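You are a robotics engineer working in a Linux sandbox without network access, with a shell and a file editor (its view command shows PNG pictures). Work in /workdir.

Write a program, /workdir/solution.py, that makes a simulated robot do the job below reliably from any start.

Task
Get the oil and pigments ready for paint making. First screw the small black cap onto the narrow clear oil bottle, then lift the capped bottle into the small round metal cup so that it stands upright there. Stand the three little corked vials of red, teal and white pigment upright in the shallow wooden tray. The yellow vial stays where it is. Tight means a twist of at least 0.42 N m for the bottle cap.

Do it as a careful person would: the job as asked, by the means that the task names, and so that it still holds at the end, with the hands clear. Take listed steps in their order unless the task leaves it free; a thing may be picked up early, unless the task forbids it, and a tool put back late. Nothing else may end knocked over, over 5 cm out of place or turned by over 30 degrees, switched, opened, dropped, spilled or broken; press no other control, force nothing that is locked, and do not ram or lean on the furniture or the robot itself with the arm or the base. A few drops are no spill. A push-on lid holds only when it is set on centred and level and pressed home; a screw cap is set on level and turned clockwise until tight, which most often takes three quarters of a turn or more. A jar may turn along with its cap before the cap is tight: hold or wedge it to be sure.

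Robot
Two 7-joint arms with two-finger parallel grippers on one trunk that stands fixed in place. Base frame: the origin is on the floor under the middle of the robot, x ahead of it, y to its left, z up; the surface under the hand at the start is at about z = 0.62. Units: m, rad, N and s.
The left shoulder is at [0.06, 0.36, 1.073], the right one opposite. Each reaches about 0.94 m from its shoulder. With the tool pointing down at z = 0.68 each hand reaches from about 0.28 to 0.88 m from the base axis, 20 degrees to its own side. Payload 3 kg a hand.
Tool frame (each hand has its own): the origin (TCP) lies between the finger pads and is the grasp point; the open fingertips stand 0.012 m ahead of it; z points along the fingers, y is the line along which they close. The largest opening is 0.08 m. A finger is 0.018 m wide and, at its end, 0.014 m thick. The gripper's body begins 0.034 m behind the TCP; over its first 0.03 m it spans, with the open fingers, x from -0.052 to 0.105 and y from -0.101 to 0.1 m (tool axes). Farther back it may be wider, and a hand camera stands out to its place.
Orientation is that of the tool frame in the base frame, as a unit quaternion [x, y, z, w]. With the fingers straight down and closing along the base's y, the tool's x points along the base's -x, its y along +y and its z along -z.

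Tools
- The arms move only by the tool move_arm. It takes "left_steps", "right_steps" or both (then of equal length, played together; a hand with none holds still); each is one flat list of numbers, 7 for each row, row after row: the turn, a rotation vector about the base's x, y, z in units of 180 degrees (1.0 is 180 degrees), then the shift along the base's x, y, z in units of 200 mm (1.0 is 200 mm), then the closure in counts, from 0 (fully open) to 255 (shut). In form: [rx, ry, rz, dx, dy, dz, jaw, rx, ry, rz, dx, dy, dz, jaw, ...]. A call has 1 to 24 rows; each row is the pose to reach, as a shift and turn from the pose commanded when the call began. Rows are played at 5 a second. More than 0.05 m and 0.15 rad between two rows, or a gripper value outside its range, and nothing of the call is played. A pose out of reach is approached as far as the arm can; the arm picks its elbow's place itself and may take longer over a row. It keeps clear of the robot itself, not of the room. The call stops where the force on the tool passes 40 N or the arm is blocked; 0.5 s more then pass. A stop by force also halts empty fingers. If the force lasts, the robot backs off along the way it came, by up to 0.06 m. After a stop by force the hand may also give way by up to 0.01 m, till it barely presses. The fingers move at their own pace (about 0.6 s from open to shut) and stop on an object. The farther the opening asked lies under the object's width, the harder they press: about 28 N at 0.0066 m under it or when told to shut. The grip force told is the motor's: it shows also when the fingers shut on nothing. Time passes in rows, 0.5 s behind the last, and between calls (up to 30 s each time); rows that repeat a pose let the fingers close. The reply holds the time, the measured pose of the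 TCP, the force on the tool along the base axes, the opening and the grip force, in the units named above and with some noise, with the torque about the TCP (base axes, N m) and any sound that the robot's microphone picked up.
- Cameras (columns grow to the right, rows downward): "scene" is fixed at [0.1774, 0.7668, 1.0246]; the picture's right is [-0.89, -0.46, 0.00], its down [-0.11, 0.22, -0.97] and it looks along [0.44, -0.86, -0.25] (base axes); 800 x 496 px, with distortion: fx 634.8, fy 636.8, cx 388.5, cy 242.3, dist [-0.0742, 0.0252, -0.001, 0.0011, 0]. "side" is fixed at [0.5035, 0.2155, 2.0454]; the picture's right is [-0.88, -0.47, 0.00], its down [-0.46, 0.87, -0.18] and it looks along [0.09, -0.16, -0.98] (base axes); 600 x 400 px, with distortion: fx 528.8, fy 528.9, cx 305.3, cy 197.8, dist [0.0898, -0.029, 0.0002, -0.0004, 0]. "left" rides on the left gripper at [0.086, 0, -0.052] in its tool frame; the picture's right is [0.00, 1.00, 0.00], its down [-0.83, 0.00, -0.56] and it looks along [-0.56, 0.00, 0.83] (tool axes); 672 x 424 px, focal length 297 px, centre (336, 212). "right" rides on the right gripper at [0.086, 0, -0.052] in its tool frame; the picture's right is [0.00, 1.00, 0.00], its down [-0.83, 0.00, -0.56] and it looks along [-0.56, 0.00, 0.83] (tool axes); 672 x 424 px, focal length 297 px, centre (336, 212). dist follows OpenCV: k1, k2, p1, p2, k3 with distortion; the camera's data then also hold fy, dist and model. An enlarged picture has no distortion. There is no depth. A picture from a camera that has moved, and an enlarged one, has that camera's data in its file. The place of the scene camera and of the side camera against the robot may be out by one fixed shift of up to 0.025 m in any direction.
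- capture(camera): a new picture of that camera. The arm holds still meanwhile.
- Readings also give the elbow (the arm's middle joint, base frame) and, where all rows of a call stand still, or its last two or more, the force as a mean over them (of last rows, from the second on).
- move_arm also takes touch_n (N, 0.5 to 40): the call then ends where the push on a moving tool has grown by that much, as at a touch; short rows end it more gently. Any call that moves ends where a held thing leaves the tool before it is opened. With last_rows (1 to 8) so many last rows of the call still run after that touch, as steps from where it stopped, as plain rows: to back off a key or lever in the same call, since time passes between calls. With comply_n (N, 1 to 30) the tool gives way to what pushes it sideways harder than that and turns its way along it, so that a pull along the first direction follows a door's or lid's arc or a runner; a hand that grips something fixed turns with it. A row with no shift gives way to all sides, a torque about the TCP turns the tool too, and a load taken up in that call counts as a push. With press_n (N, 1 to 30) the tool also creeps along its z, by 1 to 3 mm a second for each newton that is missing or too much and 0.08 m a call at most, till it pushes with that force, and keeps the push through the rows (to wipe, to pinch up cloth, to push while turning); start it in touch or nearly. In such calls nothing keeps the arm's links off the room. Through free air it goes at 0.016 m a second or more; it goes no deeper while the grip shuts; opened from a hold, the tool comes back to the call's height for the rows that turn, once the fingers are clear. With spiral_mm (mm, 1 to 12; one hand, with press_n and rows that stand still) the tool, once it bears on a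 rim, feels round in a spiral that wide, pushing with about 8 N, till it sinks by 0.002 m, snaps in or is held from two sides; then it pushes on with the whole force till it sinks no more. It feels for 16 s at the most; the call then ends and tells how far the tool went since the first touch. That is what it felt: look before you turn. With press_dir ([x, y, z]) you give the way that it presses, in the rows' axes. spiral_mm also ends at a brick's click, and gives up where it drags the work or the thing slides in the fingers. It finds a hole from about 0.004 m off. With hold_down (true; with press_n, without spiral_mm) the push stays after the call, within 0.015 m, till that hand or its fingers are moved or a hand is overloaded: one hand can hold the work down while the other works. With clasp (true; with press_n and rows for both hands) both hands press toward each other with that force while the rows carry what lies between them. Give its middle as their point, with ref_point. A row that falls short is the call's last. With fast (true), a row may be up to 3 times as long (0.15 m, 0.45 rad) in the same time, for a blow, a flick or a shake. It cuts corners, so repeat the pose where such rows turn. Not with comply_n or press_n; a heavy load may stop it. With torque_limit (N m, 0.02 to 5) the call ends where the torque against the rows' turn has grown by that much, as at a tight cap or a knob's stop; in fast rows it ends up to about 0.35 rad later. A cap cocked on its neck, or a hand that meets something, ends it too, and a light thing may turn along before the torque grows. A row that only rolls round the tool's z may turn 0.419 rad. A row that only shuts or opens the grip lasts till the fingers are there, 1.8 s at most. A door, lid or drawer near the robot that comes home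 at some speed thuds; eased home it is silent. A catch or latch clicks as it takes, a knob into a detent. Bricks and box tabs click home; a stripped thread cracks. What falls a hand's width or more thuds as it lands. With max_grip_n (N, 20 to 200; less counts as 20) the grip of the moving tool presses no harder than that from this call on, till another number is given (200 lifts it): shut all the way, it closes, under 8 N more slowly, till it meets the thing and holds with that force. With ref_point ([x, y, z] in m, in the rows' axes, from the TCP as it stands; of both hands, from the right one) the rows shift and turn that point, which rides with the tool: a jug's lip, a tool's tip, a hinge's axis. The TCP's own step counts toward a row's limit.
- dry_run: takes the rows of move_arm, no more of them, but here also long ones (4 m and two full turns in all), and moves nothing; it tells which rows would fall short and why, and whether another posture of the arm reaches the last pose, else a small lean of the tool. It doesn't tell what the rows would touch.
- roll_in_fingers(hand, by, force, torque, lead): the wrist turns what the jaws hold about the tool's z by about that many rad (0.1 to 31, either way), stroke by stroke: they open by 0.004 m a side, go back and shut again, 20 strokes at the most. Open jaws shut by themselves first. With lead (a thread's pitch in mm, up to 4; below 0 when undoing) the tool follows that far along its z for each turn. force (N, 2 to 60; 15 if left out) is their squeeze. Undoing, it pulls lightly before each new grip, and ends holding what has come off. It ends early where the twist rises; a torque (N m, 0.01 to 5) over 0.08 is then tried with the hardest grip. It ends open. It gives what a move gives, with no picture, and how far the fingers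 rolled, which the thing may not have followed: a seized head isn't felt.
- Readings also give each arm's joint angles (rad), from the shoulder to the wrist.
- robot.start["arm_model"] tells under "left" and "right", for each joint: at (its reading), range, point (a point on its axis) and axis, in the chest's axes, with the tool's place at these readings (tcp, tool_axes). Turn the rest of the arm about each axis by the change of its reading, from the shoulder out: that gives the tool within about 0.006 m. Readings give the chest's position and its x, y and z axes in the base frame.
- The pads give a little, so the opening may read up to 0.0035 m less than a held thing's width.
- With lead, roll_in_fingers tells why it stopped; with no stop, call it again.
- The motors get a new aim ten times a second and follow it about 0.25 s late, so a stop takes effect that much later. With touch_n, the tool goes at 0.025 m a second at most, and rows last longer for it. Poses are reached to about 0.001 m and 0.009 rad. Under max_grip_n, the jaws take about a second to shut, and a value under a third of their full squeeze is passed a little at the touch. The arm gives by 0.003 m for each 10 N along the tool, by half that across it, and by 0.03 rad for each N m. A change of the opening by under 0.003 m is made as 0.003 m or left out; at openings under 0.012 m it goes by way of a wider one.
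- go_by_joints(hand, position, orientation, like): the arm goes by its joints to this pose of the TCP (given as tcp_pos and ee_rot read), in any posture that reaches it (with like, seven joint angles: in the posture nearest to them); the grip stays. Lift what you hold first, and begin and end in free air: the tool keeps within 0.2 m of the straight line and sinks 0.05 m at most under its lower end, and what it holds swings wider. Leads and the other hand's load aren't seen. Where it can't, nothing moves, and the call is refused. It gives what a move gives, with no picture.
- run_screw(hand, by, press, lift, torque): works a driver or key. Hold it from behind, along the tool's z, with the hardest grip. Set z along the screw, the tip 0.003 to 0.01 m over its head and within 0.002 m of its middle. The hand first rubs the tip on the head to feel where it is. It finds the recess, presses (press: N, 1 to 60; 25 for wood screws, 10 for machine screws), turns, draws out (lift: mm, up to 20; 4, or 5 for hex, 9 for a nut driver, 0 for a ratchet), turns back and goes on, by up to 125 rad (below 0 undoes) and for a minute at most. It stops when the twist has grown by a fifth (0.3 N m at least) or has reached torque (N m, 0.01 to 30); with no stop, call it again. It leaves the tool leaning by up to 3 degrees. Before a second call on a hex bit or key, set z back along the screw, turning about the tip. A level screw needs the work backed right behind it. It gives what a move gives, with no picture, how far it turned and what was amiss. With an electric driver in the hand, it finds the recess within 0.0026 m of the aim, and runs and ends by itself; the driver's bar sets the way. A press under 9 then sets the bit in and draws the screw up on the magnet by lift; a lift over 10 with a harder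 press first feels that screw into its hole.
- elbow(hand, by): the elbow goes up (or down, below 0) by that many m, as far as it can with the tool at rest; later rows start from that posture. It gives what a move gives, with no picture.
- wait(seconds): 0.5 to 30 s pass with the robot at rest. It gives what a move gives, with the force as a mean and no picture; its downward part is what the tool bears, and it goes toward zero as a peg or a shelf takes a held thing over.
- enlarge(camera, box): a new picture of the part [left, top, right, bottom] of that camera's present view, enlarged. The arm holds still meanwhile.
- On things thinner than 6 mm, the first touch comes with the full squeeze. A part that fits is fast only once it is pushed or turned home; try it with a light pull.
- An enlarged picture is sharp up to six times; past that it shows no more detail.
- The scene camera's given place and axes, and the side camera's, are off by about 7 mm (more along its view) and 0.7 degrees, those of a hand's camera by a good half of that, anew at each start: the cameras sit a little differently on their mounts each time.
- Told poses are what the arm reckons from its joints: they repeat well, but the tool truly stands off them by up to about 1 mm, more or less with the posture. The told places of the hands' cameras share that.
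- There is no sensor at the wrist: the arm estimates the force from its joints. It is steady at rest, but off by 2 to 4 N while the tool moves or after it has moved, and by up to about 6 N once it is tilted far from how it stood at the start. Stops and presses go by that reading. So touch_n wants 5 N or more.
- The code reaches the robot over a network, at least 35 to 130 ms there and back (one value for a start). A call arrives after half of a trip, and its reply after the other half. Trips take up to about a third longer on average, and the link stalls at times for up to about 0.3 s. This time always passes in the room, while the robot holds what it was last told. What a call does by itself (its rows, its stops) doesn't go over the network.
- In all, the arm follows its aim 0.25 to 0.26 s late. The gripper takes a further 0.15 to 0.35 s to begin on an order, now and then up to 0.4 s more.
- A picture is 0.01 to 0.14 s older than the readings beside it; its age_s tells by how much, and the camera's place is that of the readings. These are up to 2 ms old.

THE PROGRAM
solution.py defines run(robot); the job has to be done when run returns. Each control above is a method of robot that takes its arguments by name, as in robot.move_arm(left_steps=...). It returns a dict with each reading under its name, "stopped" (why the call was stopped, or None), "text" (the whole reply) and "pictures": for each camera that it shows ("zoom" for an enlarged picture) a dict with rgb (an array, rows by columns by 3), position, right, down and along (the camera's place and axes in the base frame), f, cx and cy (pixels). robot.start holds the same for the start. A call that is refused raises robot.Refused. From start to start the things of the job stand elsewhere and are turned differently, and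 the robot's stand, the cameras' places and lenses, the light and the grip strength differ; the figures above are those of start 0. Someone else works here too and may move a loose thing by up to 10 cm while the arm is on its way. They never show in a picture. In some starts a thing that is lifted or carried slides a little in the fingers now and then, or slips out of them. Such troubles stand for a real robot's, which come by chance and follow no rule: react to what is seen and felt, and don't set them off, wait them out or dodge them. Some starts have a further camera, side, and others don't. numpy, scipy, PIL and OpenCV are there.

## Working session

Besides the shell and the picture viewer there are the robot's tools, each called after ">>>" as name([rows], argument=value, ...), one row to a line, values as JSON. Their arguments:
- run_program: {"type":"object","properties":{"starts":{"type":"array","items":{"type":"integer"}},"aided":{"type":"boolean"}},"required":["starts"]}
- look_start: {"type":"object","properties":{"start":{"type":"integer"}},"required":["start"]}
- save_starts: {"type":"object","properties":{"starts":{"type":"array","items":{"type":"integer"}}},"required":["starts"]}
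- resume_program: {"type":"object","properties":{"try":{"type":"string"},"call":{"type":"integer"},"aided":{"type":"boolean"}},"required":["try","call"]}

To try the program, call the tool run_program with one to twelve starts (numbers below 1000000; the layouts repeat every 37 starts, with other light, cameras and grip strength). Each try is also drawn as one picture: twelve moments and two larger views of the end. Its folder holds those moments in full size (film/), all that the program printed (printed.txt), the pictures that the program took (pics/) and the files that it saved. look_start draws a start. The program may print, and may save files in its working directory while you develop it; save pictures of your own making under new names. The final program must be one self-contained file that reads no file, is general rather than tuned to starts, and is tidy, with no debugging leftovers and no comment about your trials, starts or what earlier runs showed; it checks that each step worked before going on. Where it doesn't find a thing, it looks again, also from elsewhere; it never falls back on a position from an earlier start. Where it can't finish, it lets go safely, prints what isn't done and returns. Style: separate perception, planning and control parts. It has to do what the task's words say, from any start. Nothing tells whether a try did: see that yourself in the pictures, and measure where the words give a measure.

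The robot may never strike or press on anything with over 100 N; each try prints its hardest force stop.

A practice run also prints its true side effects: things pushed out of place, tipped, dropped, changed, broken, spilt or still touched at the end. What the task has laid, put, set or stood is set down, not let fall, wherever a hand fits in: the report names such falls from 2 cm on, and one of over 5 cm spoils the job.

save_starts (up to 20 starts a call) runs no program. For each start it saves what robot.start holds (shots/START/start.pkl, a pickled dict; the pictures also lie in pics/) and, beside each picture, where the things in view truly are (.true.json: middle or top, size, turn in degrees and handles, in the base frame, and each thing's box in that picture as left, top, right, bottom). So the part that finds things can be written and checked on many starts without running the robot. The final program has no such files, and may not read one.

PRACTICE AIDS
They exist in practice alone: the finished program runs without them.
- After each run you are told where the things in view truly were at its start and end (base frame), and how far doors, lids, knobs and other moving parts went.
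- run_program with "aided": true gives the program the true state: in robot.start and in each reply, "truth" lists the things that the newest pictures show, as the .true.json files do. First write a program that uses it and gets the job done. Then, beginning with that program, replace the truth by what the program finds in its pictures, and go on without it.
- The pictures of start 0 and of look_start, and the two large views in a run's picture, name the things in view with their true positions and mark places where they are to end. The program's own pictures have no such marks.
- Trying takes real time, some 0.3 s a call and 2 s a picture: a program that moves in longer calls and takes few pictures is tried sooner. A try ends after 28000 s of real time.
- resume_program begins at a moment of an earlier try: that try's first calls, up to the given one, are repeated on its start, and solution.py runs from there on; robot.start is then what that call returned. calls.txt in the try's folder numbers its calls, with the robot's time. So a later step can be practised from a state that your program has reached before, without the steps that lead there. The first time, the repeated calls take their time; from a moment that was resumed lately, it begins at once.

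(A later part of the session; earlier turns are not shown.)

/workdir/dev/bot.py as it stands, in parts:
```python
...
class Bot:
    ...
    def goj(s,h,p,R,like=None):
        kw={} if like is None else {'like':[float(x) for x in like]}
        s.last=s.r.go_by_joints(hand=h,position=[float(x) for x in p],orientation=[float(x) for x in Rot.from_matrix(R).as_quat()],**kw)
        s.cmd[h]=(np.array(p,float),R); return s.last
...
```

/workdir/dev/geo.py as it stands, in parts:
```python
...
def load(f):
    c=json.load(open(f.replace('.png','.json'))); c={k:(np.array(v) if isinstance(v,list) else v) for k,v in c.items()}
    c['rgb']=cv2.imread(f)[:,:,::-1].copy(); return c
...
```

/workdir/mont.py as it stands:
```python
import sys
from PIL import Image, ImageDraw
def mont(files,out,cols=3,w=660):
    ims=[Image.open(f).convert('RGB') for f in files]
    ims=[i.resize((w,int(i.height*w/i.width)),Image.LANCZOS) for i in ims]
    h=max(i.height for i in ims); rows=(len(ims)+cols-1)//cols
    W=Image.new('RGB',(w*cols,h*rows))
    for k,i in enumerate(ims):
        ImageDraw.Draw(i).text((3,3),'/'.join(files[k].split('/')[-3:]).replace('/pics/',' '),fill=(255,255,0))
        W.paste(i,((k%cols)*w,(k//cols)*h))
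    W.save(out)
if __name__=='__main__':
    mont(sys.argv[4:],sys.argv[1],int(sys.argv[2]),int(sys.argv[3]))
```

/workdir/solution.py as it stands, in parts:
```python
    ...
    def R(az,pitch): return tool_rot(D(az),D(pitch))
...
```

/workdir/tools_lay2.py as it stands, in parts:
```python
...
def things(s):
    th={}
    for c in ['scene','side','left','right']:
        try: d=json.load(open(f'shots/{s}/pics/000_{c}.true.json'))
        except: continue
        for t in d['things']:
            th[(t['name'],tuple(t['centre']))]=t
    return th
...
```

>>> run_program(starts=[0,1,4,8,11,13], aided=true)

```text
start 0: the program ran to its end; ended at 38 s after 24 calls; force stops 0; side effects: none; picture: runs/008_start0/film.png
truly, at the start (base frame, m): linseed oil bottle middle [0.584, 0.334, 0.704], turned -26.0 degrees; medium cup middle [0.698, 0.042, 0.65], turned -111.0 degrees; pigment vial middle [0.504, -0.081, 0.648], turned -100.0 degrees; vial tray middle [0.89, -0.088, 0.635], turned 92.0 degrees; pigment vial middle [0.761, -0.191, 0.648], turned -97.0 degrees; pigment vial middle [0.561, -0.278, 0.648], turned 154.0 degrees; blue paint swatch middle [0.493, 0.61, 0.852], turned -90.0 degrees; desk fan vanes middle [0.855, 0.257, 0.885], turned to 0.0 degrees (shut 0.0, open 180.0); bottle cap middle [0.61, 0.06, 0.628], turned 0.0 degrees; pigment vial middle [0.79, -0.3, 0.648], turned 0.0 degrees
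truly, at the end (base frame, m): linseed oil bottle middle [0.584, 0.334, 0.704], turned -26.0 degrees; medium cup middle [0.698, 0.042, 0.65], turned -111.0 degrees; pigment vial middle [0.504, -0.081, 0.648], turned -100.0 degrees; vial tray middle [0.89, -0.088, 0.635], turned 92.0 degrees; pigment vial middle [0.761, -0.191, 0.648], turned -97.0 degrees; pigment vial middle [0.561, -0.278, 0.648], turned 154.0 degrees; blue paint swatch middle [0.493, 0.61, 0.852], turned -90.0 degrees
truly, parts that move: desk fan vanes turns from 0 (shut) to 180 (open) degrees: 0 at the start, 0 to 0 on the way, 0 at the end; light box dimmer dial turns from 0 (shut) to 120 (open) degrees: 0 at the start, 0 to 0 on the way, 0 at the end; desk fan speed dial turns from 0 (shut) to 120 (open) degrees: 0 at the start, 0 to 0 on the way, 0 at the end; top plan chest drawer slides from 0 (shut) to 613 (open) mm: 0 at the start, 0 to 0 on the way, 0 at the end

start 1: the program ran to its end; ended at 34 s after 24 calls; force stops 0; side effects: none; picture: runs/008_start1/film.png
truly, at the start (base frame, m): linseed oil bottle middle [0.499, 0.283, 0.704], turned -112.0 degrees; medium cup middle [0.451, 0.134, 0.65], turned -15.0 degrees; pigment vial middle [0.503, -0.064, 0.648], turned 42.0 degrees; vial tray middle [0.86, -0.13, 0.635], turned 162.0 degrees; pigment vial middle [0.423, -0.044, 0.648], turned -85.0 degrees; pigment vial middle [0.36, -0.35, 0.648], turned 39.0 degrees; desk fan vanes middle [0.755, 0.207, 0.885], turned to 0.0 degrees (shut 0.0, open 180.0); desk fan middle [0.795, 0.222, 0.819], turned -70.0 degrees; blue paint swatch middle [0.393, 0.56, 0.852], turned -90.0 degrees; desk fan speed dial middle [0.729, 0.198, 0.667], turned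 to 0.0 degrees (shut 0.0, open 120.0); light box dimmer dial middle [0.466, 0.62, 0.895], turned to 0.0 degrees (shut 0.0, open 120.0); bottle cap middle [0.51, 0.01, 0.628], turned 0.0 degrees
truly, at the end (base frame, m): linseed oil bottle middle [0.499, 0.283, 0.704], turned -112.0 degrees; medium cup middle [0.451, 0.134, 0.65], turned -15.0 degrees; pigment vial middle [0.503, -0.064, 0.648], turned 42.0 degrees; vial tray middle [0.86, -0.13, 0.635], turned 162.0 degrees; pigment vial middle [0.423, -0.044, 0.648], turned -85.0 degrees; pigment vial middle [0.36, -0.35, 0.648], turned 39.0 degrees; blue paint swatch middle [0.393, 0.56, 0.852], turned -90.0 degrees; light box dimmer dial middle [0.466, 0.62, 0.895], turned to 0.0 degrees (shut 0.0, open 120.0); desk fan vanes middle [0.755, 0.207, 0.885], turned to 0.0 degrees (shut 0.0, open 180.0)
truly, parts that move: desk fan vanes turns from 0 (shut) to 180 (open) degrees: 0 at the start, 0 to 0 on the way, 0 at the end; desk fan speed dial turns from 0 (shut) to 120 (open) degrees: 0 at the start, 0 to 0 on the way, 0 at the end; light box dimmer dial turns from 0 (shut) to 120 (open) degrees: 0 at the start, 0 to 0 on the way, 0 at the end; top plan chest drawer slides from 0 (shut) to 613 (open) mm: 0 at the start, 0 to 0 on the way, 0 at the end

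start 4: the program ran to its end; ended at 35 s after 24 calls; force stops 0; side effects: none; picture: runs/008_start4/film.png
truly, at the start (base frame, m): linseed oil bottle middle [0.556, 0.231, 0.704], turned 119.0 degrees; medium cup middle [0.763, -0.035, 0.65], turned 18.0 degrees; pigment vial middle [0.546, 0.071, 0.648], turned -74.0 degrees; vial tray middle [0.561, -0.1, 0.635], turned 1.0 degrees; pigment vial middle [0.707, -0.389, 0.648], turned 114.0 degrees; pigment vial middle [0.894, -0.314, 0.648], turned 107.0 degrees; desk fan vanes middle [0.855, 0.257, 0.885], turned to 0.0 degrees (shut 0.0, open 180.0); bottle cap middle [0.61, 0.06, 0.628], turned 0.0 degrees; pigment vial middle [0.79, -0.3, 0.648], turned 0.0 degrees; blue paint swatch middle [0.493, 0.61, 0.852], turned -90.0 degrees; desk fan speed dial middle [0.829, 0.248, 0.667], turned to 0.0 degrees (shut 0.0, open 120.0); desk fan middle [0.895, 0.272, 0.819], turned -70.0 degrees; radio volume knob middle [0.921, -0.402, 0.676], turned to 0.0 degrees (shut 0.0, open 270.0); light box dimmer dial middle [0.566, 0.67, 0.895], turned to 0.0 degrees (shut 0.0, open 120.0); radio tuning knob middle [0.921, -0.449, 0.676], turned to 0.0 degrees (shut 0.0, open 270.0)
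truly, at the end (base frame, m): linseed oil bottle middle [0.556, 0.231, 0.704], turned 119.0 degrees; medium cup middle [0.763, -0.035, 0.65], turned 18.0 degrees; pigment vial middle [0.546, 0.071, 0.648], turned -74.0 degrees; vial tray middle [0.561, -0.1, 0.635], turned 1.0 degrees; pigment vial middle [0.707, -0.389, 0.648], turned 114.0 degrees; pigment vial middle [0.894, -0.314, 0.648], turned 107.0 degrees; blue paint swatch middle [0.493, 0.61, 0.852], turned -90.0 degrees; light box dimmer dial middle [0.566, 0.67, 0.895], turned to 0.0 degrees (shut 0.0, open 120.0)
truly, parts that move: desk fan vanes turns from 0 (shut) to 180 (open) degrees: 0 at the start, 0 to 0 on the way, 0 at the end; desk fan speed dial turns from 0 (shut) to 120 (open) degrees: 0 at the start, 0 to 0 on the way, 0 at the end; radio volume knob turns from 0 (shut) to 270 (open) degrees: 0 at the start, 0 to 0 on the way, 0 at the end; light box dimmer dial turns from 0 (shut) to 120 (open) degrees: 0 at the start, 0 to 0 on the way, 0 at the end; radio tuning knob turns from 0 (shut) to 270 (open) degrees: 0 at the start, 0 to 0 on the way, 0 at the end; top plan chest drawer slides from 0 (shut) to 613 (open) mm: 0 at the start, 0 to 0 on the way, 0 at the end

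start 8: the program ran to its end; ended at 35 s after 24 calls; force stops 0; side effects: none; picture: runs/008_start8/film.png
truly, at the start (base frame, m): linseed oil bottle middle [0.578, 0.501, 0.704], turned 62.0 degrees; medium cup middle [0.775, 0.138, 0.65], turned 17.0 degrees; pigment vial middle [0.661, 0.264, 0.648], turned 131.0 degrees; vial tray middle [0.815, -0.006, 0.635], turned -5.0 degrees; pigment vial middle [0.626, -0.012, 0.648], turned -81.0 degrees; pigment vial middle [0.521, -0.312, 0.648], turned -55.0 degrees; blue paint swatch middle [0.493, 0.71, 0.852], turned -90.0 degrees; bottle cap middle [0.61, 0.16, 0.628], turned 0.0 degrees
truly, at the end (base frame, m): linseed oil bottle middle [0.578, 0.501, 0.704], turned 62.0 degrees; medium cup middle [0.775, 0.138, 0.65], turned 17.0 degrees; pigment vial middle [0.661, 0.264, 0.648], turned 131.0 degrees; vial tray middle [0.815, -0.006, 0.635], turned -5.0 degrees; pigment vial middle [0.626, -0.012, 0.648], turned -81.0 degrees; pigment vial middle [0.521, -0.312, 0.648], turned -55.0 degrees; track light switch middle [0.426, -0.734, 1.1], turned to -7.0 degrees (shut -7.0, open 7.0); studio light switch middle [0.38, -0.734, 1.1], turned to 7.0 degrees (shut -7.0, open 7.0); wet room light switch middle [0.334, -0.734, 1.1], turned to 7.0 degrees (shut -7.0, open 7.0)
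truly, parts that move: track light switch turns from -7 (shut) to 7 (open) degrees: -7 at the start, -7 to -7 on the way, -7 at the end; studio light switch turns from -7 (shut) to 7 (open) degrees: 7 at the start, 7 to 7 on the way, 7 at the end; wet room light switch turns from -7 (shut) to 7 (open) degrees: 7 at the start, 7 to 7 on the way, 7 at the end; desk fan vanes turns from 0 (shut) to 180 (open) degrees: 0 at the start, 0 to 0 on the way, 0 at the end; top plan chest drawer slides from 0 (shut) to 613 (open) mm: 0 at the start, 0 to 0 on the way, 0 at the end; desk fan speed dial turns from 0 (shut) to 120 (open) degrees: 0 at the start, 0 to 0 on the way, 0 at the end

start 11: the program ran to its end; ended at 35 s after 24 calls; force stops 0; side effects: none; picture: runs/008_start11/film.png
truly, at the start (base frame, m): linseed oil bottle middle [0.5, 0.213, 0.704], turned -34.0 degrees; medium cup middle [0.875, 0.08, 0.65], turned -92.0 degrees; pigment vial middle [0.617, -0.193, 0.648], turned -100.0 degrees; vial tray middle [0.854, -0.096, 0.635], turned 70.0 degrees; pigment vial middle [0.602, -0.252, 0.648], turned -96.0 degrees; pigment vial middle [0.653, -0.38, 0.648], turned -21.0 degrees; desk fan vanes middle [0.905, 0.307, 0.885], turned to 0.0 degrees (shut 0.0, open 180.0); bottle cap middle [0.66, 0.11, 0.628], turned 0.0 degrees; desk fan speed dial middle [0.879, 0.298, 0.667], turned to 0.0 degrees (shut 0.0, open 120.0); desk fan middle [0.945, 0.322, 0.819], turned -70.0 degrees; pigment vial middle [0.84, -0.25, 0.648], turned 0.0 degrees
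truly, at the end (base frame, m): linseed oil bottle middle [0.5, 0.213, 0.704], turned -34.0 degrees; medium cup middle [0.875, 0.08, 0.65], turned -92.0 degrees; pigment vial middle [0.617, -0.193, 0.648], turned -100.0 degrees; vial tray middle [0.854, -0.096, 0.635], turned 70.0 degrees; pigment vial middle [0.602, -0.252, 0.648], turned -96.0 degrees; pigment vial middle [0.653, -0.38, 0.648], turned -21.0 degrees; blue paint swatch middle [0.543, 0.66, 0.852], turned -90.0 degrees
truly, parts that move: desk fan vanes turns from 0 (shut) to 180 (open) degrees: 0 at the start, 0 to 0 on the way, 0 at the end; desk fan speed dial turns from 0 (shut) to 120 (open) degrees: 0 at the start, 0 to 0 on the way, 0 at the end

start 13: the program ran to its end; ended at 36 s after 24 calls; force stops 0; side effects: none; picture: runs/008_start13/film.png
truly, at the start (base frame, m): linseed oil bottle middle [0.502, 0.207, 0.704], turned -129.0 degrees; medium cup middle [0.6, -0.058, 0.65], turned -70.0 degrees; pigment vial middle [0.476, 0.038, 0.648], turned -50.0 degrees; vial tray middle [0.783, -0.181, 0.635], turned -91.0 degrees; pigment vial middle [0.451, -0.074, 0.648], turned 112.0 degrees; pigment vial middle [0.502, -0.169, 0.648], turned 58.0 degrees; desk fan vanes middle [0.855, 0.257, 0.885], turned to 0.0 degrees (shut 0.0, open 180.0); desk fan middle [0.895, 0.272, 0.819], turned -70.0 degrees; blue paint swatch middle [0.493, 0.61, 0.852], turned -90.0 degrees; desk fan speed dial middle [0.829, 0.248, 0.667], turned to 0.0 degrees (shut 0.0, open 120.0); bottle cap middle [0.61, 0.06, 0.628], turned 0.0 degrees; light box dimmer dial middle [0.566, 0.67, 0.895], turned to 0.0 degrees (shut 0.0, open 120.0); pigment vial middle [0.79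, -0.3, 0.648], turned 0.0 degrees
truly, at the end (base frame, m): linseed oil bottle middle [0.502, 0.207, 0.704], turned -129.0 degrees; medium cup middle [0.6, -0.058, 0.65], turned -70.0 degrees; pigment vial middle [0.476, 0.038, 0.648], turned -50.0 degrees; vial tray middle [0.783, -0.181, 0.635], turned -91.0 degrees; pigment vial middle [0.451, -0.074, 0.648], turned 112.0 degrees; pigment vial middle [0.502, -0.169, 0.648], turned 58.0 degrees; blue paint swatch middle [0.493, 0.61, 0.852], turned -90.0 degrees; light box dimmer dial middle [0.566, 0.67, 0.895], turned to 0.0 degrees (shut 0.0, open 120.0)
truly, parts that move: desk fan vanes turns from 0 (shut) to 180 (open) degrees: 0 at the start, 0 to 0 on the way, 0 at the end; desk fan speed dial turns from 0 (shut) to 120 (open) degrees: 0 at the start, 0 to 0 on the way, 0 at the end; light box dimmer dial turns from 0 (shut) to 120 (open) degrees: 0 at the start, 0 to 0 on the way, 0 at the end; top plan chest drawer slides from 0 (shut) to 613 (open) mm: 0 at the start, 0 to 0 on the way, 0 at the end
```

```bash
cd /workdir; python3 mont.py pics/m.png 4 490 $(ls runs/008_start4/pics/*_left.png runs/008_start4/pics/*_right.png)
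```

```text
(no output)
```

View /workdir/pics/m.png

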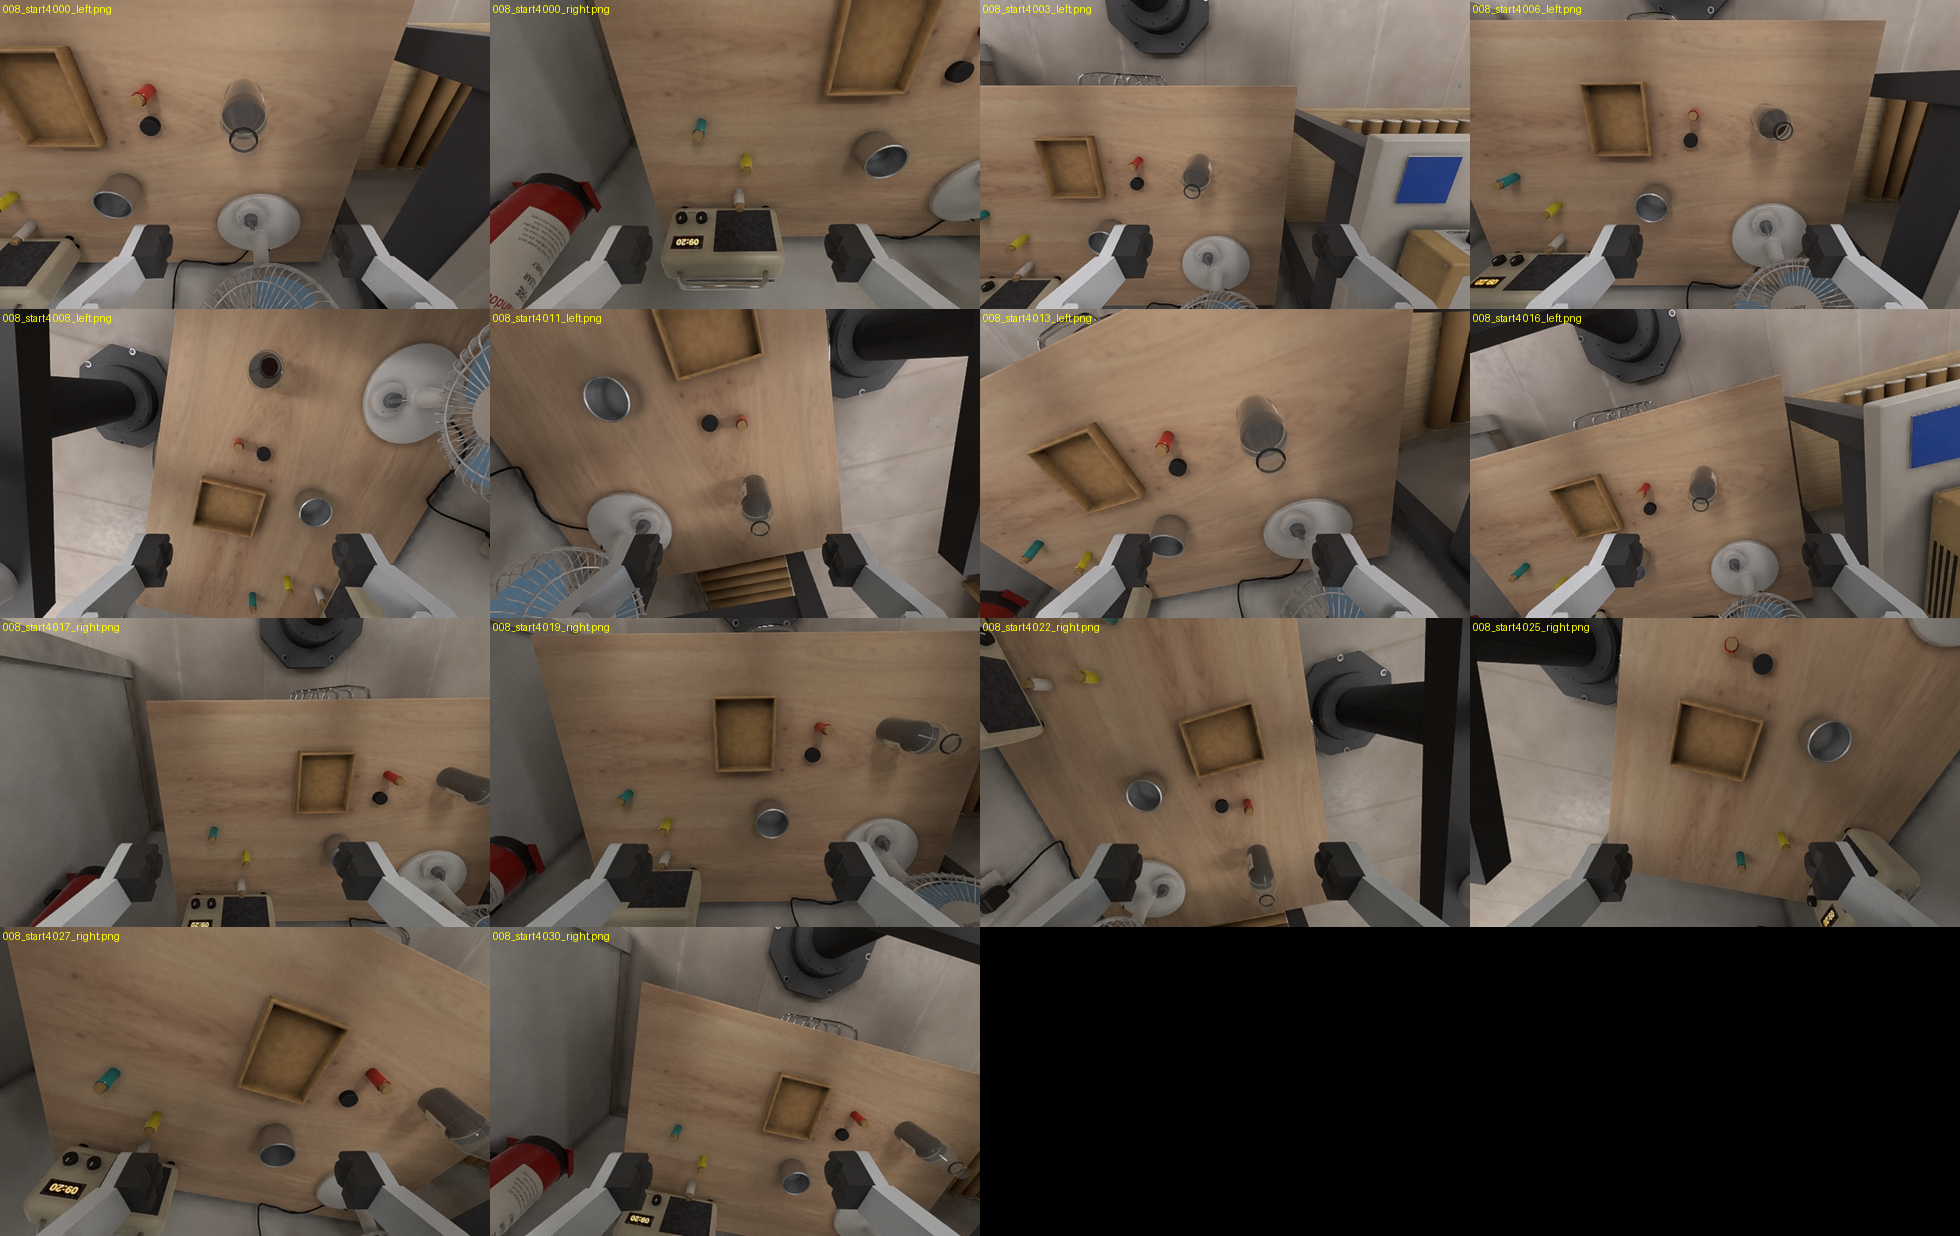

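```bash
mkdir -p /workdir/parts; cd /workdir; cat > dev/cal0.py <<'E'
import pickle,sys,time,numpy as np,cv2
from scipy.spatial.transform import Rotation as Rot
from scipy.optimize import least_squares
np.set_printoptions(precision=2,suppress=True,linewidth=200)
Z=0.62
class View:
    def __init__(s,pic,hand):
        s.hand=hand; s.rgb=pic['rgb']; s.f,s.c=pic['f'],np.array([pic['cx'],pic['cy']])
        s.p0=np.array(pic['position']); s.R0=Rot.from_matrix(np.stack([pic['right'],pic['down'],pic['along']],1)).as_matrix(); s.fix(np.zeros(9))
    def fix(s,e): s.p=s.p0+s.R0@e[:3]; s.R=s.R0@Rot.from_rotvec(e[3:6]).as_matrix(); s.ff=s.f*(1+e[6]); s.cc=s.c+e[7:9]
    def project(s,P):
        d=(P-s.p)@s.R; return s.cc+s.ff*d[...,:2]/np.maximum(d[...,2:],1e-3)
    def on_plane(s,uv,z):
        d=np.concatenate([(uv-s.cc)/s.ff,np.ones(uv.shape[:-1]+(1,))],-1)@s.R.T
        return s.p+d*(z-s.p[2])/d[...,2:]
STEP=0.0015
gx,gy=np.meshgrid(np.arange(0.25,1.1,STEP),np.arange(-0.65,0.65,STEP),indexing='ij'); G=np.stack([gx,gy,0*gx+Z],-1)
def chroma(rgb):
    l=np.log(cv2.GaussianBlur(rgb.astype(np.float32),(0,0),1.0)+4); return np.stack([l[...,0]-l[...,1],l[...,1]-l[...,2]],-1),l.mean(-1)
def grain(v):
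    c,l=chroma(v.rgb); uv=v.project(G).astype(np.float32)
    rm=lambda a,**k:cv2.remap(a,uv[...,0],uv[...,1],cv2.INTER_LINEAR,**k)
    inside=rm(np.ones(l.shape,np.float32))>0.99; c=rm(c); l=rm(np.log(v.rgb.astype(np.float32).mean(-1)+4))
    core=inside&(abs(gx-0.6)<0.2)&(abs(gy)<0.35); ref=np.median(c[core],0)
    m=inside&(np.linalg.norm(c-ref,axis=-1)<0.10)&(l>np.median(l[core])-0.6)
    m=cv2.erode(m.astype(np.uint8),np.ones((9,9),np.uint8)).astype(np.float32)
    b=lambda s:cv2.GaussianBlur(l*m,(0,0),s)/(cv2.GaussianBlur(m,(0,0),s)+1e-4)
    return np.clip(b(1.2)-b(5),-0.04,0.04)*m,m
def matches(V,reach):
    T=[grain(v) for v in V]; out=[]; h=20
    for a in range(len(V)):
      for b in range(a+1,len(V)):
        if V[a].hand!=V[b].hand and (a+b)%3: continue
        for i in range(h+reach,gx.shape[0]-h-reach,30):
          for j in range(h+reach,gx.shape[1]-h-reach,30):
            w=np.s_[i-h:i+h+1,j-h:j+h+1]
            if T[a][1][w].mean()<0.95 or T[b][1][w].mean()<0.95: continue
            r=cv2.matchTemplate(T[b][0][i-h-reach:i+h+reach+1,j-h-reach:j+h+reach+1],T[a][0][w],cv2.TM_CCOEFF_NORMED)
            k,l=np.unravel_index(r.argmax(),r.shape)
            if r[k,l]<0.6 or min(k,l)<1 or max(k,l)>2*reach-1: continue
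            n=r[k-1:k+2,l-1:l+2].astype(float); g=np.array([n[2,1]-n[0,1],n[1,2]-n[1,0]])/2; x=(n[2,2]+n[0,0]-n[0,2]-n[2,0])/4
            H=-np.array([[n[2,1]+n[0,1]-2*n[1,1],x],[x,n[1,2]+n[1,0]-2*n[1,1]]])
            if np.linalg.eigvalsh(H)[0]<0.004: continue
            d=(np.array([k,l])-reach+np.linalg.solve(H,g))*STEP
            out.append((a,b,V[a].project(G[i,j]),V[b].project(G[i,j]+[*d,0]),np.linalg.cholesky(H/(1.05-n[1,1])).T))
    return out
def calibrate(V,free=False):
    x=np.zeros(19); sig=np.array(([0.004]*3+[0.007]*3+([0.01,1,1] if free else [1e-7]*3))*2+[0.003 if free else 1e-6])
    def setx(x):
        for v in V: v.fix(x[:9] if v.hand=='left' else x[9:18])
    for reach in(14,4):
        M=matches(V,reach); a,b,ua,ub,W=[np.array(k) for k in zip(*M)]
        def res(y):
            x=y*sig; setx(x); d=np.zeros((len(a),2))
            for k,v in enumerate(V):
                d[a==k]+=v.on_plane(ua[a==k],Z+x[18])[:,:2]; d[b==k]-=v.on_plane(ub[b==k],Z+x[18])[:,:2]
            return np.concatenate([np.einsum('nij,nj->ni',W,d).ravel()/0.0005,y])
        s=least_squares(res,x/sig,loss='soft_l1' if reach>5 else 'cauchy'); x=s.x*sig; setx(x)
    r=res(s.x)[:-19]
    print('n',len(a),'med res %.2f'%np.median(abs(r)),'L',x[:3]*1e3,np.degrees(x[3:6]),'R',x[9:12]*1e3,np.degrees(x[12:15]), *( ('f%',x[[6,15]]*100,'c',x[[7,8,16,17]],'z',x[18:]*1e3) if free else ()))
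def cap_err(v,cap):
    uv=v.project(np.array([*cap[:2],Z+0.008]))
    if not(25<uv[0]<647 and 25<uv[1]<290): return None
    a=np.linspace(0,2*np.pi,90); P=np.concatenate([np.stack([cap[0]+.017*np.cos(a),cap[1]+.017*np.sin(a),0*a+Z+h],1) for h in(0,.016)])
    m=cv2.moments(cv2.convexHull(v.project(P).astype(np.float32))); c0=np.array([m['m10'],m['m01']])/m['m00']
    u,w=uv.astype(int); g=v.rgb[w-24:w+25,u-24:u+25,0].astype(float); k=(g<0.5*(np.median(g)*0.8+g.min())).astype(np.uint8)
    n,lab,st,ce=cv2.connectedComponentsWithStats(k); c=ce[lab[24,24]]+[u-24,w-24]
    return (v.on_plane(c,Z+.008)-v.on_plane(c0,Z+.008))[:2]*1e3
if __name__=='__main__':
  for s in(0,1,4,8,11,13):
    out,st=pickle.load(open(f'/workdir/runs/008_start{s}/survey.pkl','rb')); V=[View(o['pic'],o['hand']) for o in out]
    cap=[t['centre'] for o in out for t in o['truth'] if t['name']=='bottle cap'][0]
    def rep():
        e=np.array([e for e in[cap_err(v,cap) for v in V] if e is not None]); print('    cap err mean',e.mean(0),'std',e.std(0))
    rep(); t=time.time(); calibrate(V); rep(); calibrate(V,True); rep()
  print(time.time()-t)
  cv2.imwrite('/workdir/pics/m.png',np.hstack([grain(V[k])[0]*3000+128 for k in(3,9)]))
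E
python3 dev/cal0.py
```

```text
    cap err mean [-1.23 -1.11] std [2.8  1.71]
n 4100 med res 0.40 L [-0.96  0.64 -0.82] [-0.36  0.23 -0.01] R [ 1.84 -0.1  -1.89] [ 0.07 -0.08 -0.1 ]
    cap err mean [-0.05 -0.51] std [0.41 0.32]
n 4102 med res 0.37 L [-1.88  1.24 -2.29] [-0.35  0.11  0.  ] R [ 1.02  0.09 -2.59] [ 0.22 -0.06 -0.1 ] f% [0.28 0.08] c [-1.19  0.05 -0.4  -0.9 ] z [0.73]
    cap err mean [ 0.28 -0.41] std [0.36 0.26]
    cap err mean [-2.93 -5.37] std [2.5  3.06]
n 4652 med res 0.48 L [-2.47  1.82 17.83] [-0.01  0.01  0.34] R [-1.28  1.   -1.7 ] [-0.2   0.32  0.17]
    cap err mean [ 0.04 -1.57] std [0.37 0.51]
n 4662 med res 0.41 L [-1.98  1.51 12.66] [-0.07 -0.08  0.37] R [-2.51  1.61 -1.32] [-0.14  0.24  0.21] f% [ 1.   -0.18] c [-0.18 -0.15 -1.18 -0.12] z [0.88]
    cap err mean [ 0.17 -1.62] std [0.23 0.56]
    cap err mean [-0.66  0.15] std [4.16 1.91]
n 4428 med res 0.87 L [-3.84 -2.53 -5.37] [0.14 0.29 0.01] R [-1.46  0.8   1.73] [-0.06  0.02  0.58]
    cap err mean [-0.34 -0.81] std [0.69 0.83]
n 4429 med res 0.82 L [-4.69 -4.93 -0.57] [0.53 0.23 0.06] R [-3.04 -0.44  5.2 ] [ 0.13 -0.07  0.59] f% [-0.67 -0.48] c [-0.82 -3.18 -1.46 -1.32] z [-1.24]
    cap err mean [-0.81 -1.06] std [0.77 1.19]
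    cap err mean [-2.07 -1.76] std [3.2  1.27]
n 5062 med res 0.39 L [ 4.25  1.08 -5.7 ] [-0.21 -0.01 -0.27] R [ 1.13  2.1  -2.02] [ 0.12 -0.1  -0.4 ]
    cap err mean [-0.41  0.1 ] std [0.3  0.34]
n 5049 med res 0.38 L [ 3.32  0.79 -4.86] [-0.15 -0.06 -0.25] R [ 0.56  1.35 -3.05] [ 0.12 -0.07 -0.4 ] f% [-0.07  0.32] c [-0.82 -0.42 -0.21 -0.41] z [-0.33]
    cap err mean [-0.51 -0.  ] std [0.32 0.53]
    cap err mean [ 2.1  -3.25] std [4.69 4.17]
n 4259 med res 0.40 L [ 4.53 -0.77  6.33] [-0.1   0.21 -0.17] R [ 6.53 -1.46  3.35] [ 0.48 -0.04  0.19]
    cap err mean [0.28 0.21] std [0.28 0.33]
n 4236 med res 0.39 L [ 3.46 -1.8   9.14] [ 0.12  0.15 -0.13] R [ 6.44 -2.34  5.63] [ 0.61 -0.06  0.2 ] f% [-0.4  -0.34] c [-0.98 -1.67 -0.18 -0.97] z [-0.7]
    cap err mean [0.01 0.03] std [0.33 0.58]
    cap err mean [ 0.19 -2.27] std [2.56 2.77]
n 4637 med res 0.41 L [ 1.48  0.49 -1.43] [0.25 0.44 0.09] R [-0.55  0.72  3.86] [-0.16  0.15 -0.03]
    cap err mean [ 0.41 -0.14] std [0.28 0.42]
n 4629 med res 0.37 L [ 0.62 -0.37  2.95] [0.55 0.38 0.13] R [-1.46  0.22  4.97] [-0.08  0.1  -0.  ] f% [-0.75 -0.17] c [-0.8  -1.98 -0.79 -0.57] z [-0.4]
    cap err mean [ 0.3  -0.22] std [0.27 0.57]
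12.49982738494873[ WARN:0@78.769] global loadsave.cpp:1063 imwrite_ Unsupported depth image for selected encoder is fallbacked to CV_8U.
```

```bash
cd /workdir; cat > dev/cal1.py <<'E'
from cal0 import *
import cal0
def calibrate2(V,st=0.0005,sr=0.001,verbose=True):
    n=len(V); sig=np.array(([0.004,0.004,0.009]+[0.007]*3)*2+([st]*3+[sr]*3)*n); y=np.zeros(len(sig))
    def setx(x):
        x=x.reshape(-1,6)
        for k,v in enumerate(V): v.fix(np.r_[x[int(v.hand=='right')]+x[2+k],0,-0.5,-0.5])
    for reach in(14,4):
        M=matches(V,reach); a,b,ua,ub,W=[np.array(k) for k in zip(*M)]
        def res(y):
            setx(y*sig); d=np.zeros((len(a),2))
            for k,v in enumerate(V):
                d[a==k]+=v.on_plane(ua[a==k],Z)[:,:2]; d[b==k]-=v.on_plane(ub[b==k],Z)[:,:2]
            return np.einsum('nij,nj->ni',W,d).ravel()/0.0005
        for it in range(5):
            r=res(y); J=np.stack([(res(y+1e-3*e)-r)/1e-3 for e in np.eye(len(y))],1)
            w=0.1/(1+(r/(1 if reach<5 else 8/2**it))**2)
            Hs=J.T@(J*w[:,None])+np.eye(len(y)); y=y-np.linalg.solve(Hs,J.T@(w*r)+y)
        x=y*sig; r=res(y)
    sd=np.sqrt(np.diag(np.linalg.inv(Hs)))*sig
    print('n',len(a),'med res %.2f'%np.median(abs(r)),'L',x[:3]*1e3,np.degrees(x[3:6]),'R',x[6:9]*1e3,np.degrees(x[9:12]),'sd',sd[:3]*1e3,'nuis',y[12:].reshape(-1,6).std(0))
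    for v in V: v.fix(np.r_[x[:6] if v.hand=='left' else x[6:12],0,-0.5,-0.5])
if __name__=='__main__':
  tiles=[]
  for s in(0,1,4,8,11,13):
    out,st=pickle.load(open(f'/workdir/runs/008_start{s}/survey.pkl','rb')); V=[View(o['pic'],o['hand']) for o in out]
    calibrate2(V); row=[]
    for h in('left','right'):
        ks=[k for k,v in enumerate(V) if v.hand==h]; mean=np.mean([V[k].rgb for k in ks],0).astype(np.float32); k=ks[1]
        R=Rot.from_quat(out[k]['rot']).as_matrix(); p=np.array(out[k]['tcp'])
        for sg in(-1,1):
            zz,yy=np.meshgrid(np.arange(0.016,-0.012,-0.0001),sg*np.arange(0.035,0.059,0.0001),indexing='ij')
            uv=V[k].project(p+np.stack([0*zz+0.009,yy,zz],-1)@R.T).astype(np.float32); t=cv2.remap(mean,uv[...,0],uv[...,1],cv2.INTER_CUBIC)*1.5
            t[40,::3]=t[::3,50]=t[::3,190]=t[220,::3]=[0,255,0]; row.append(t)
    tiles.append(np.hstack(row))
  cv2.imwrite('/workdir/pics/m.png',np.clip(np.hstack([np.vstack(tiles[:3]),np.vstack(tiles[3:])]),0,255).astype(np.uint8)[:,:,::-1])
E
cd dev; python3 cal1.py
```

```text
n 4117 med res 0.27 L [-0.76  0.43 -0.38] [-0.29  0.13 -0.01] R [ 0.6   0.02 -1.88] [ 0.17 -0.04 -0.12] sd [0.51 0.54 0.68] nuis [0.3  0.21 0.27 0.2  0.3  0.21]
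n 4666 med res 0.24 L [-2.21  2.34 17.97] [ 0.12 -0.07  0.35] R [-1.35  0.24 -0.87] [-0.19  0.24  0.17] sd [0.47 0.48 0.62] nuis [0.34 0.3  0.41 0.42 0.33 0.28]
n 4433 med res 0.25 L [-4.94 -2.55 -4.78] [0.24 0.31 0.04] R [-1.16  0.18  3.47] [ 0.   -0.02  0.6 ] sd [0.41 0.38 0.57] nuis [0.51 0.39 0.45 0.85 0.68 0.61]
n 5083 med res 0.26 L [ 3.7   0.55 -5.66] [-0.18 -0.04 -0.23] R [ 0.09  2.02 -1.6 ] [ 0.21 -0.06 -0.37] sd [0.43 0.42 0.65] nuis [0.22 0.29 0.2  0.24 0.3  0.28]
n 4258 med res 0.25 L [ 3.78 -0.49  6.16] [ 0.03  0.18 -0.15] R [ 5.55 -1.9   3.96] [ 0.53 -0.01  0.17] sd [0.41 0.43 0.57] nuis [0.27 0.21 0.18 0.23 0.34 0.26]
n 4628 med res 0.24 L [ 0.67  0.67 -1.06] [0.35 0.41 0.14] R [-1.06 -0.06  4.28] [-0.13  0.11 -0.01] sd [0.41 0.4  0.57] nuis [0.2  0.23 0.14 0.26 0.21 0.28]
```

View /workdir/pics/m.png

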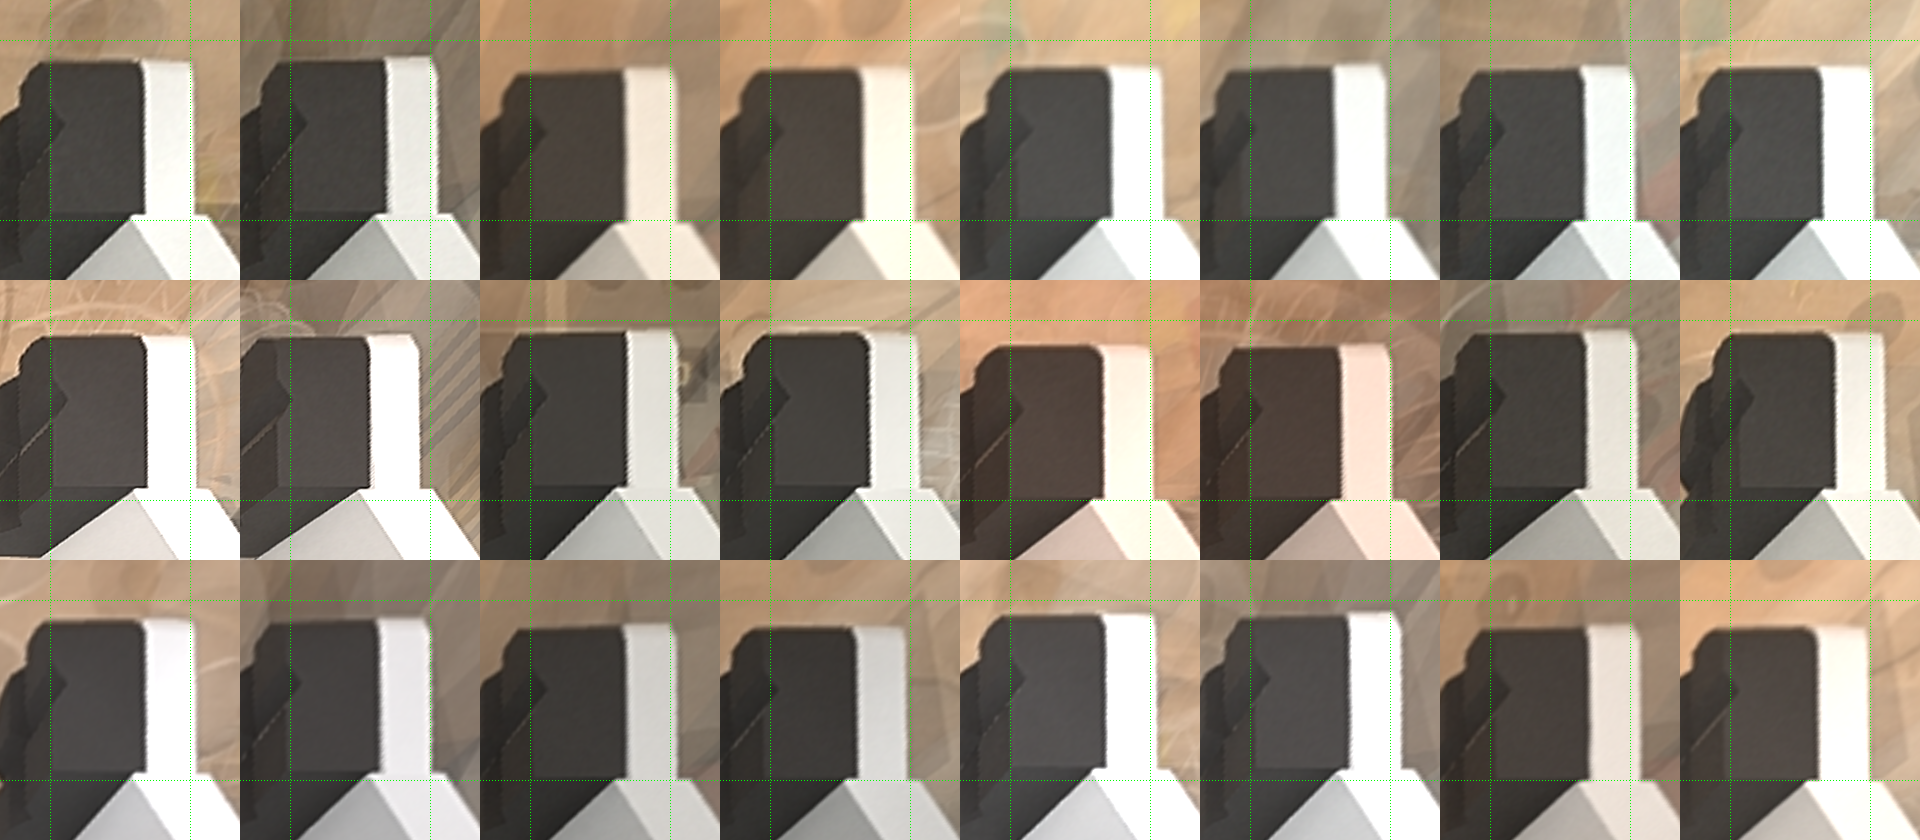

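```bash
cd /workdir
cat > dev/col.py <<'E'
import sys; sys.path.insert(0,'/workdir')
from cal0 import *
from tools_lay2 import things
S={}
for s in range(37):
    st=pickle.load(open(f'/workdir/shots/{s}/start.pkl','rb')); th=things(s)
    for h in('left','right'):
        v=View(st['pictures'][h],h); L=np.log(cv2.GaussianBlur(v.rgb.astype(np.float32),(0,0),0.8)+8)
        uv=v.project(G[(abs(gx-0.62)<0.2)&(abs(gy)<0.35)][::50]).astype(int); ok=(uv[:,0]>0)&(uv[:,0]<672)&(uv[:,1]>0)&(uv[:,1]<295); px=L[uv[ok,1],uv[ok,0]]; ref=np.median(px,0)
        F=lambda r:np.stack([r.mean(-1),r[...,0]-r[...,1],r[...,1]-r[...,2]],-1)
        S.setdefault('woodabs',[]).append(F(ref)); S.setdefault('wood',[]).extend(F(px-ref)[::30])
        def add(n,P):
            u,w=v.project(np.array(P)).round().astype(int)
            if 5<u<667 and 5<w<295:
                f=F(L[w,u]-ref)
                if n=='vial': n='red' if f[1]>0.3 else 'teal' if f[1]<-0.5 else 'yellow' if f[2]>0.3 else 'white'
                S.setdefault(n,[]).append(f)
        for t in th.values():
            x,y,z=t['centre']; n=t['name']
            if n=='pigment vial' and np.hypot(x-v.p[0],y-v.p[1])>0.2: add('vial',[x,y,.635]); add('cork',[x,y,.675])
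            if n=='bottle cap': add('cap',[x,y,.634])
            if n=='medium cup': add('cupin',[x,y,.68])
            if n=='vial tray': add('tray',[x,y,.645])
            if n=='linseed oil bottle': add('oil',[x,y,.70])
            if n=='desk fan vanes': add('fanfoot',[x+.03,y+.06,.635])
for k,a in S.items():
    a=np.array(a); print('%8s'%k,len(a),'lum',np.percentile(a[:,0],[3,50,97]),'rg',np.percentile(a[:,1],[3,50,97]),'gb',np.percentile(a[:,2],[3,50,97]))
out,st=pickle.load(open(f'/workdir/runs/008_start0/survey.pkl','rb')); V=[View(o['pic'],o['hand']) for o in out]
import cal1; cal1.calibrate2(V)
ims=[]
for v in V:
    uv=v.project(G).astype(np.float32); im=cv2.remap(v.rgb,uv[...,0],uv[...,1],cv2.INTER_LINEAR).astype(float); im[(im.sum(-1)==0)|((uv[...,1]>295)&(abs(uv[...,0]-336)>100))]=np.nan; ims.append(im)
m=np.nan_to_num(np.nanmedian(ims,0)).astype(np.uint8)
for x in np.arange(0.3,1.1,0.1): m[int((x-0.25)/STEP),::6]=[0,255,0]
for y in np.arange(-0.6,0.65,0.1): m[::6,int((y+0.65)/STEP)]=[0,255,0]
cv2.imwrite('/workdir/pics/m.png',m[:,:,::-1])
E
cd dev; python3 col.py 2>&1 | grep -v -i warn
```

```text
  m=np.nan_to_num(np.nanmedian(ims,0)).astype(np.uint8)
 woodabs 74 lum [4.69 4.87 5.06] rg [0.14 0.19 0.24] gb [0.21 0.25 0.3 ]
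    wood 4767 lum [-0.53  0.    0.21] rg [-0.13 -0.    0.09] gb [-0.17 -0.    0.19]
n 4117 med res 0.27 L [-0.76  0.43 -0.38] [-0.29  0.13 -0.01] R [ 0.6   0.02 -1.88] [ 0.17 -0.04 -0.12] sd [0.51 0.54 0.68] nuis [0.3  0.21 0.27 0.2  0.3  0.21]
```

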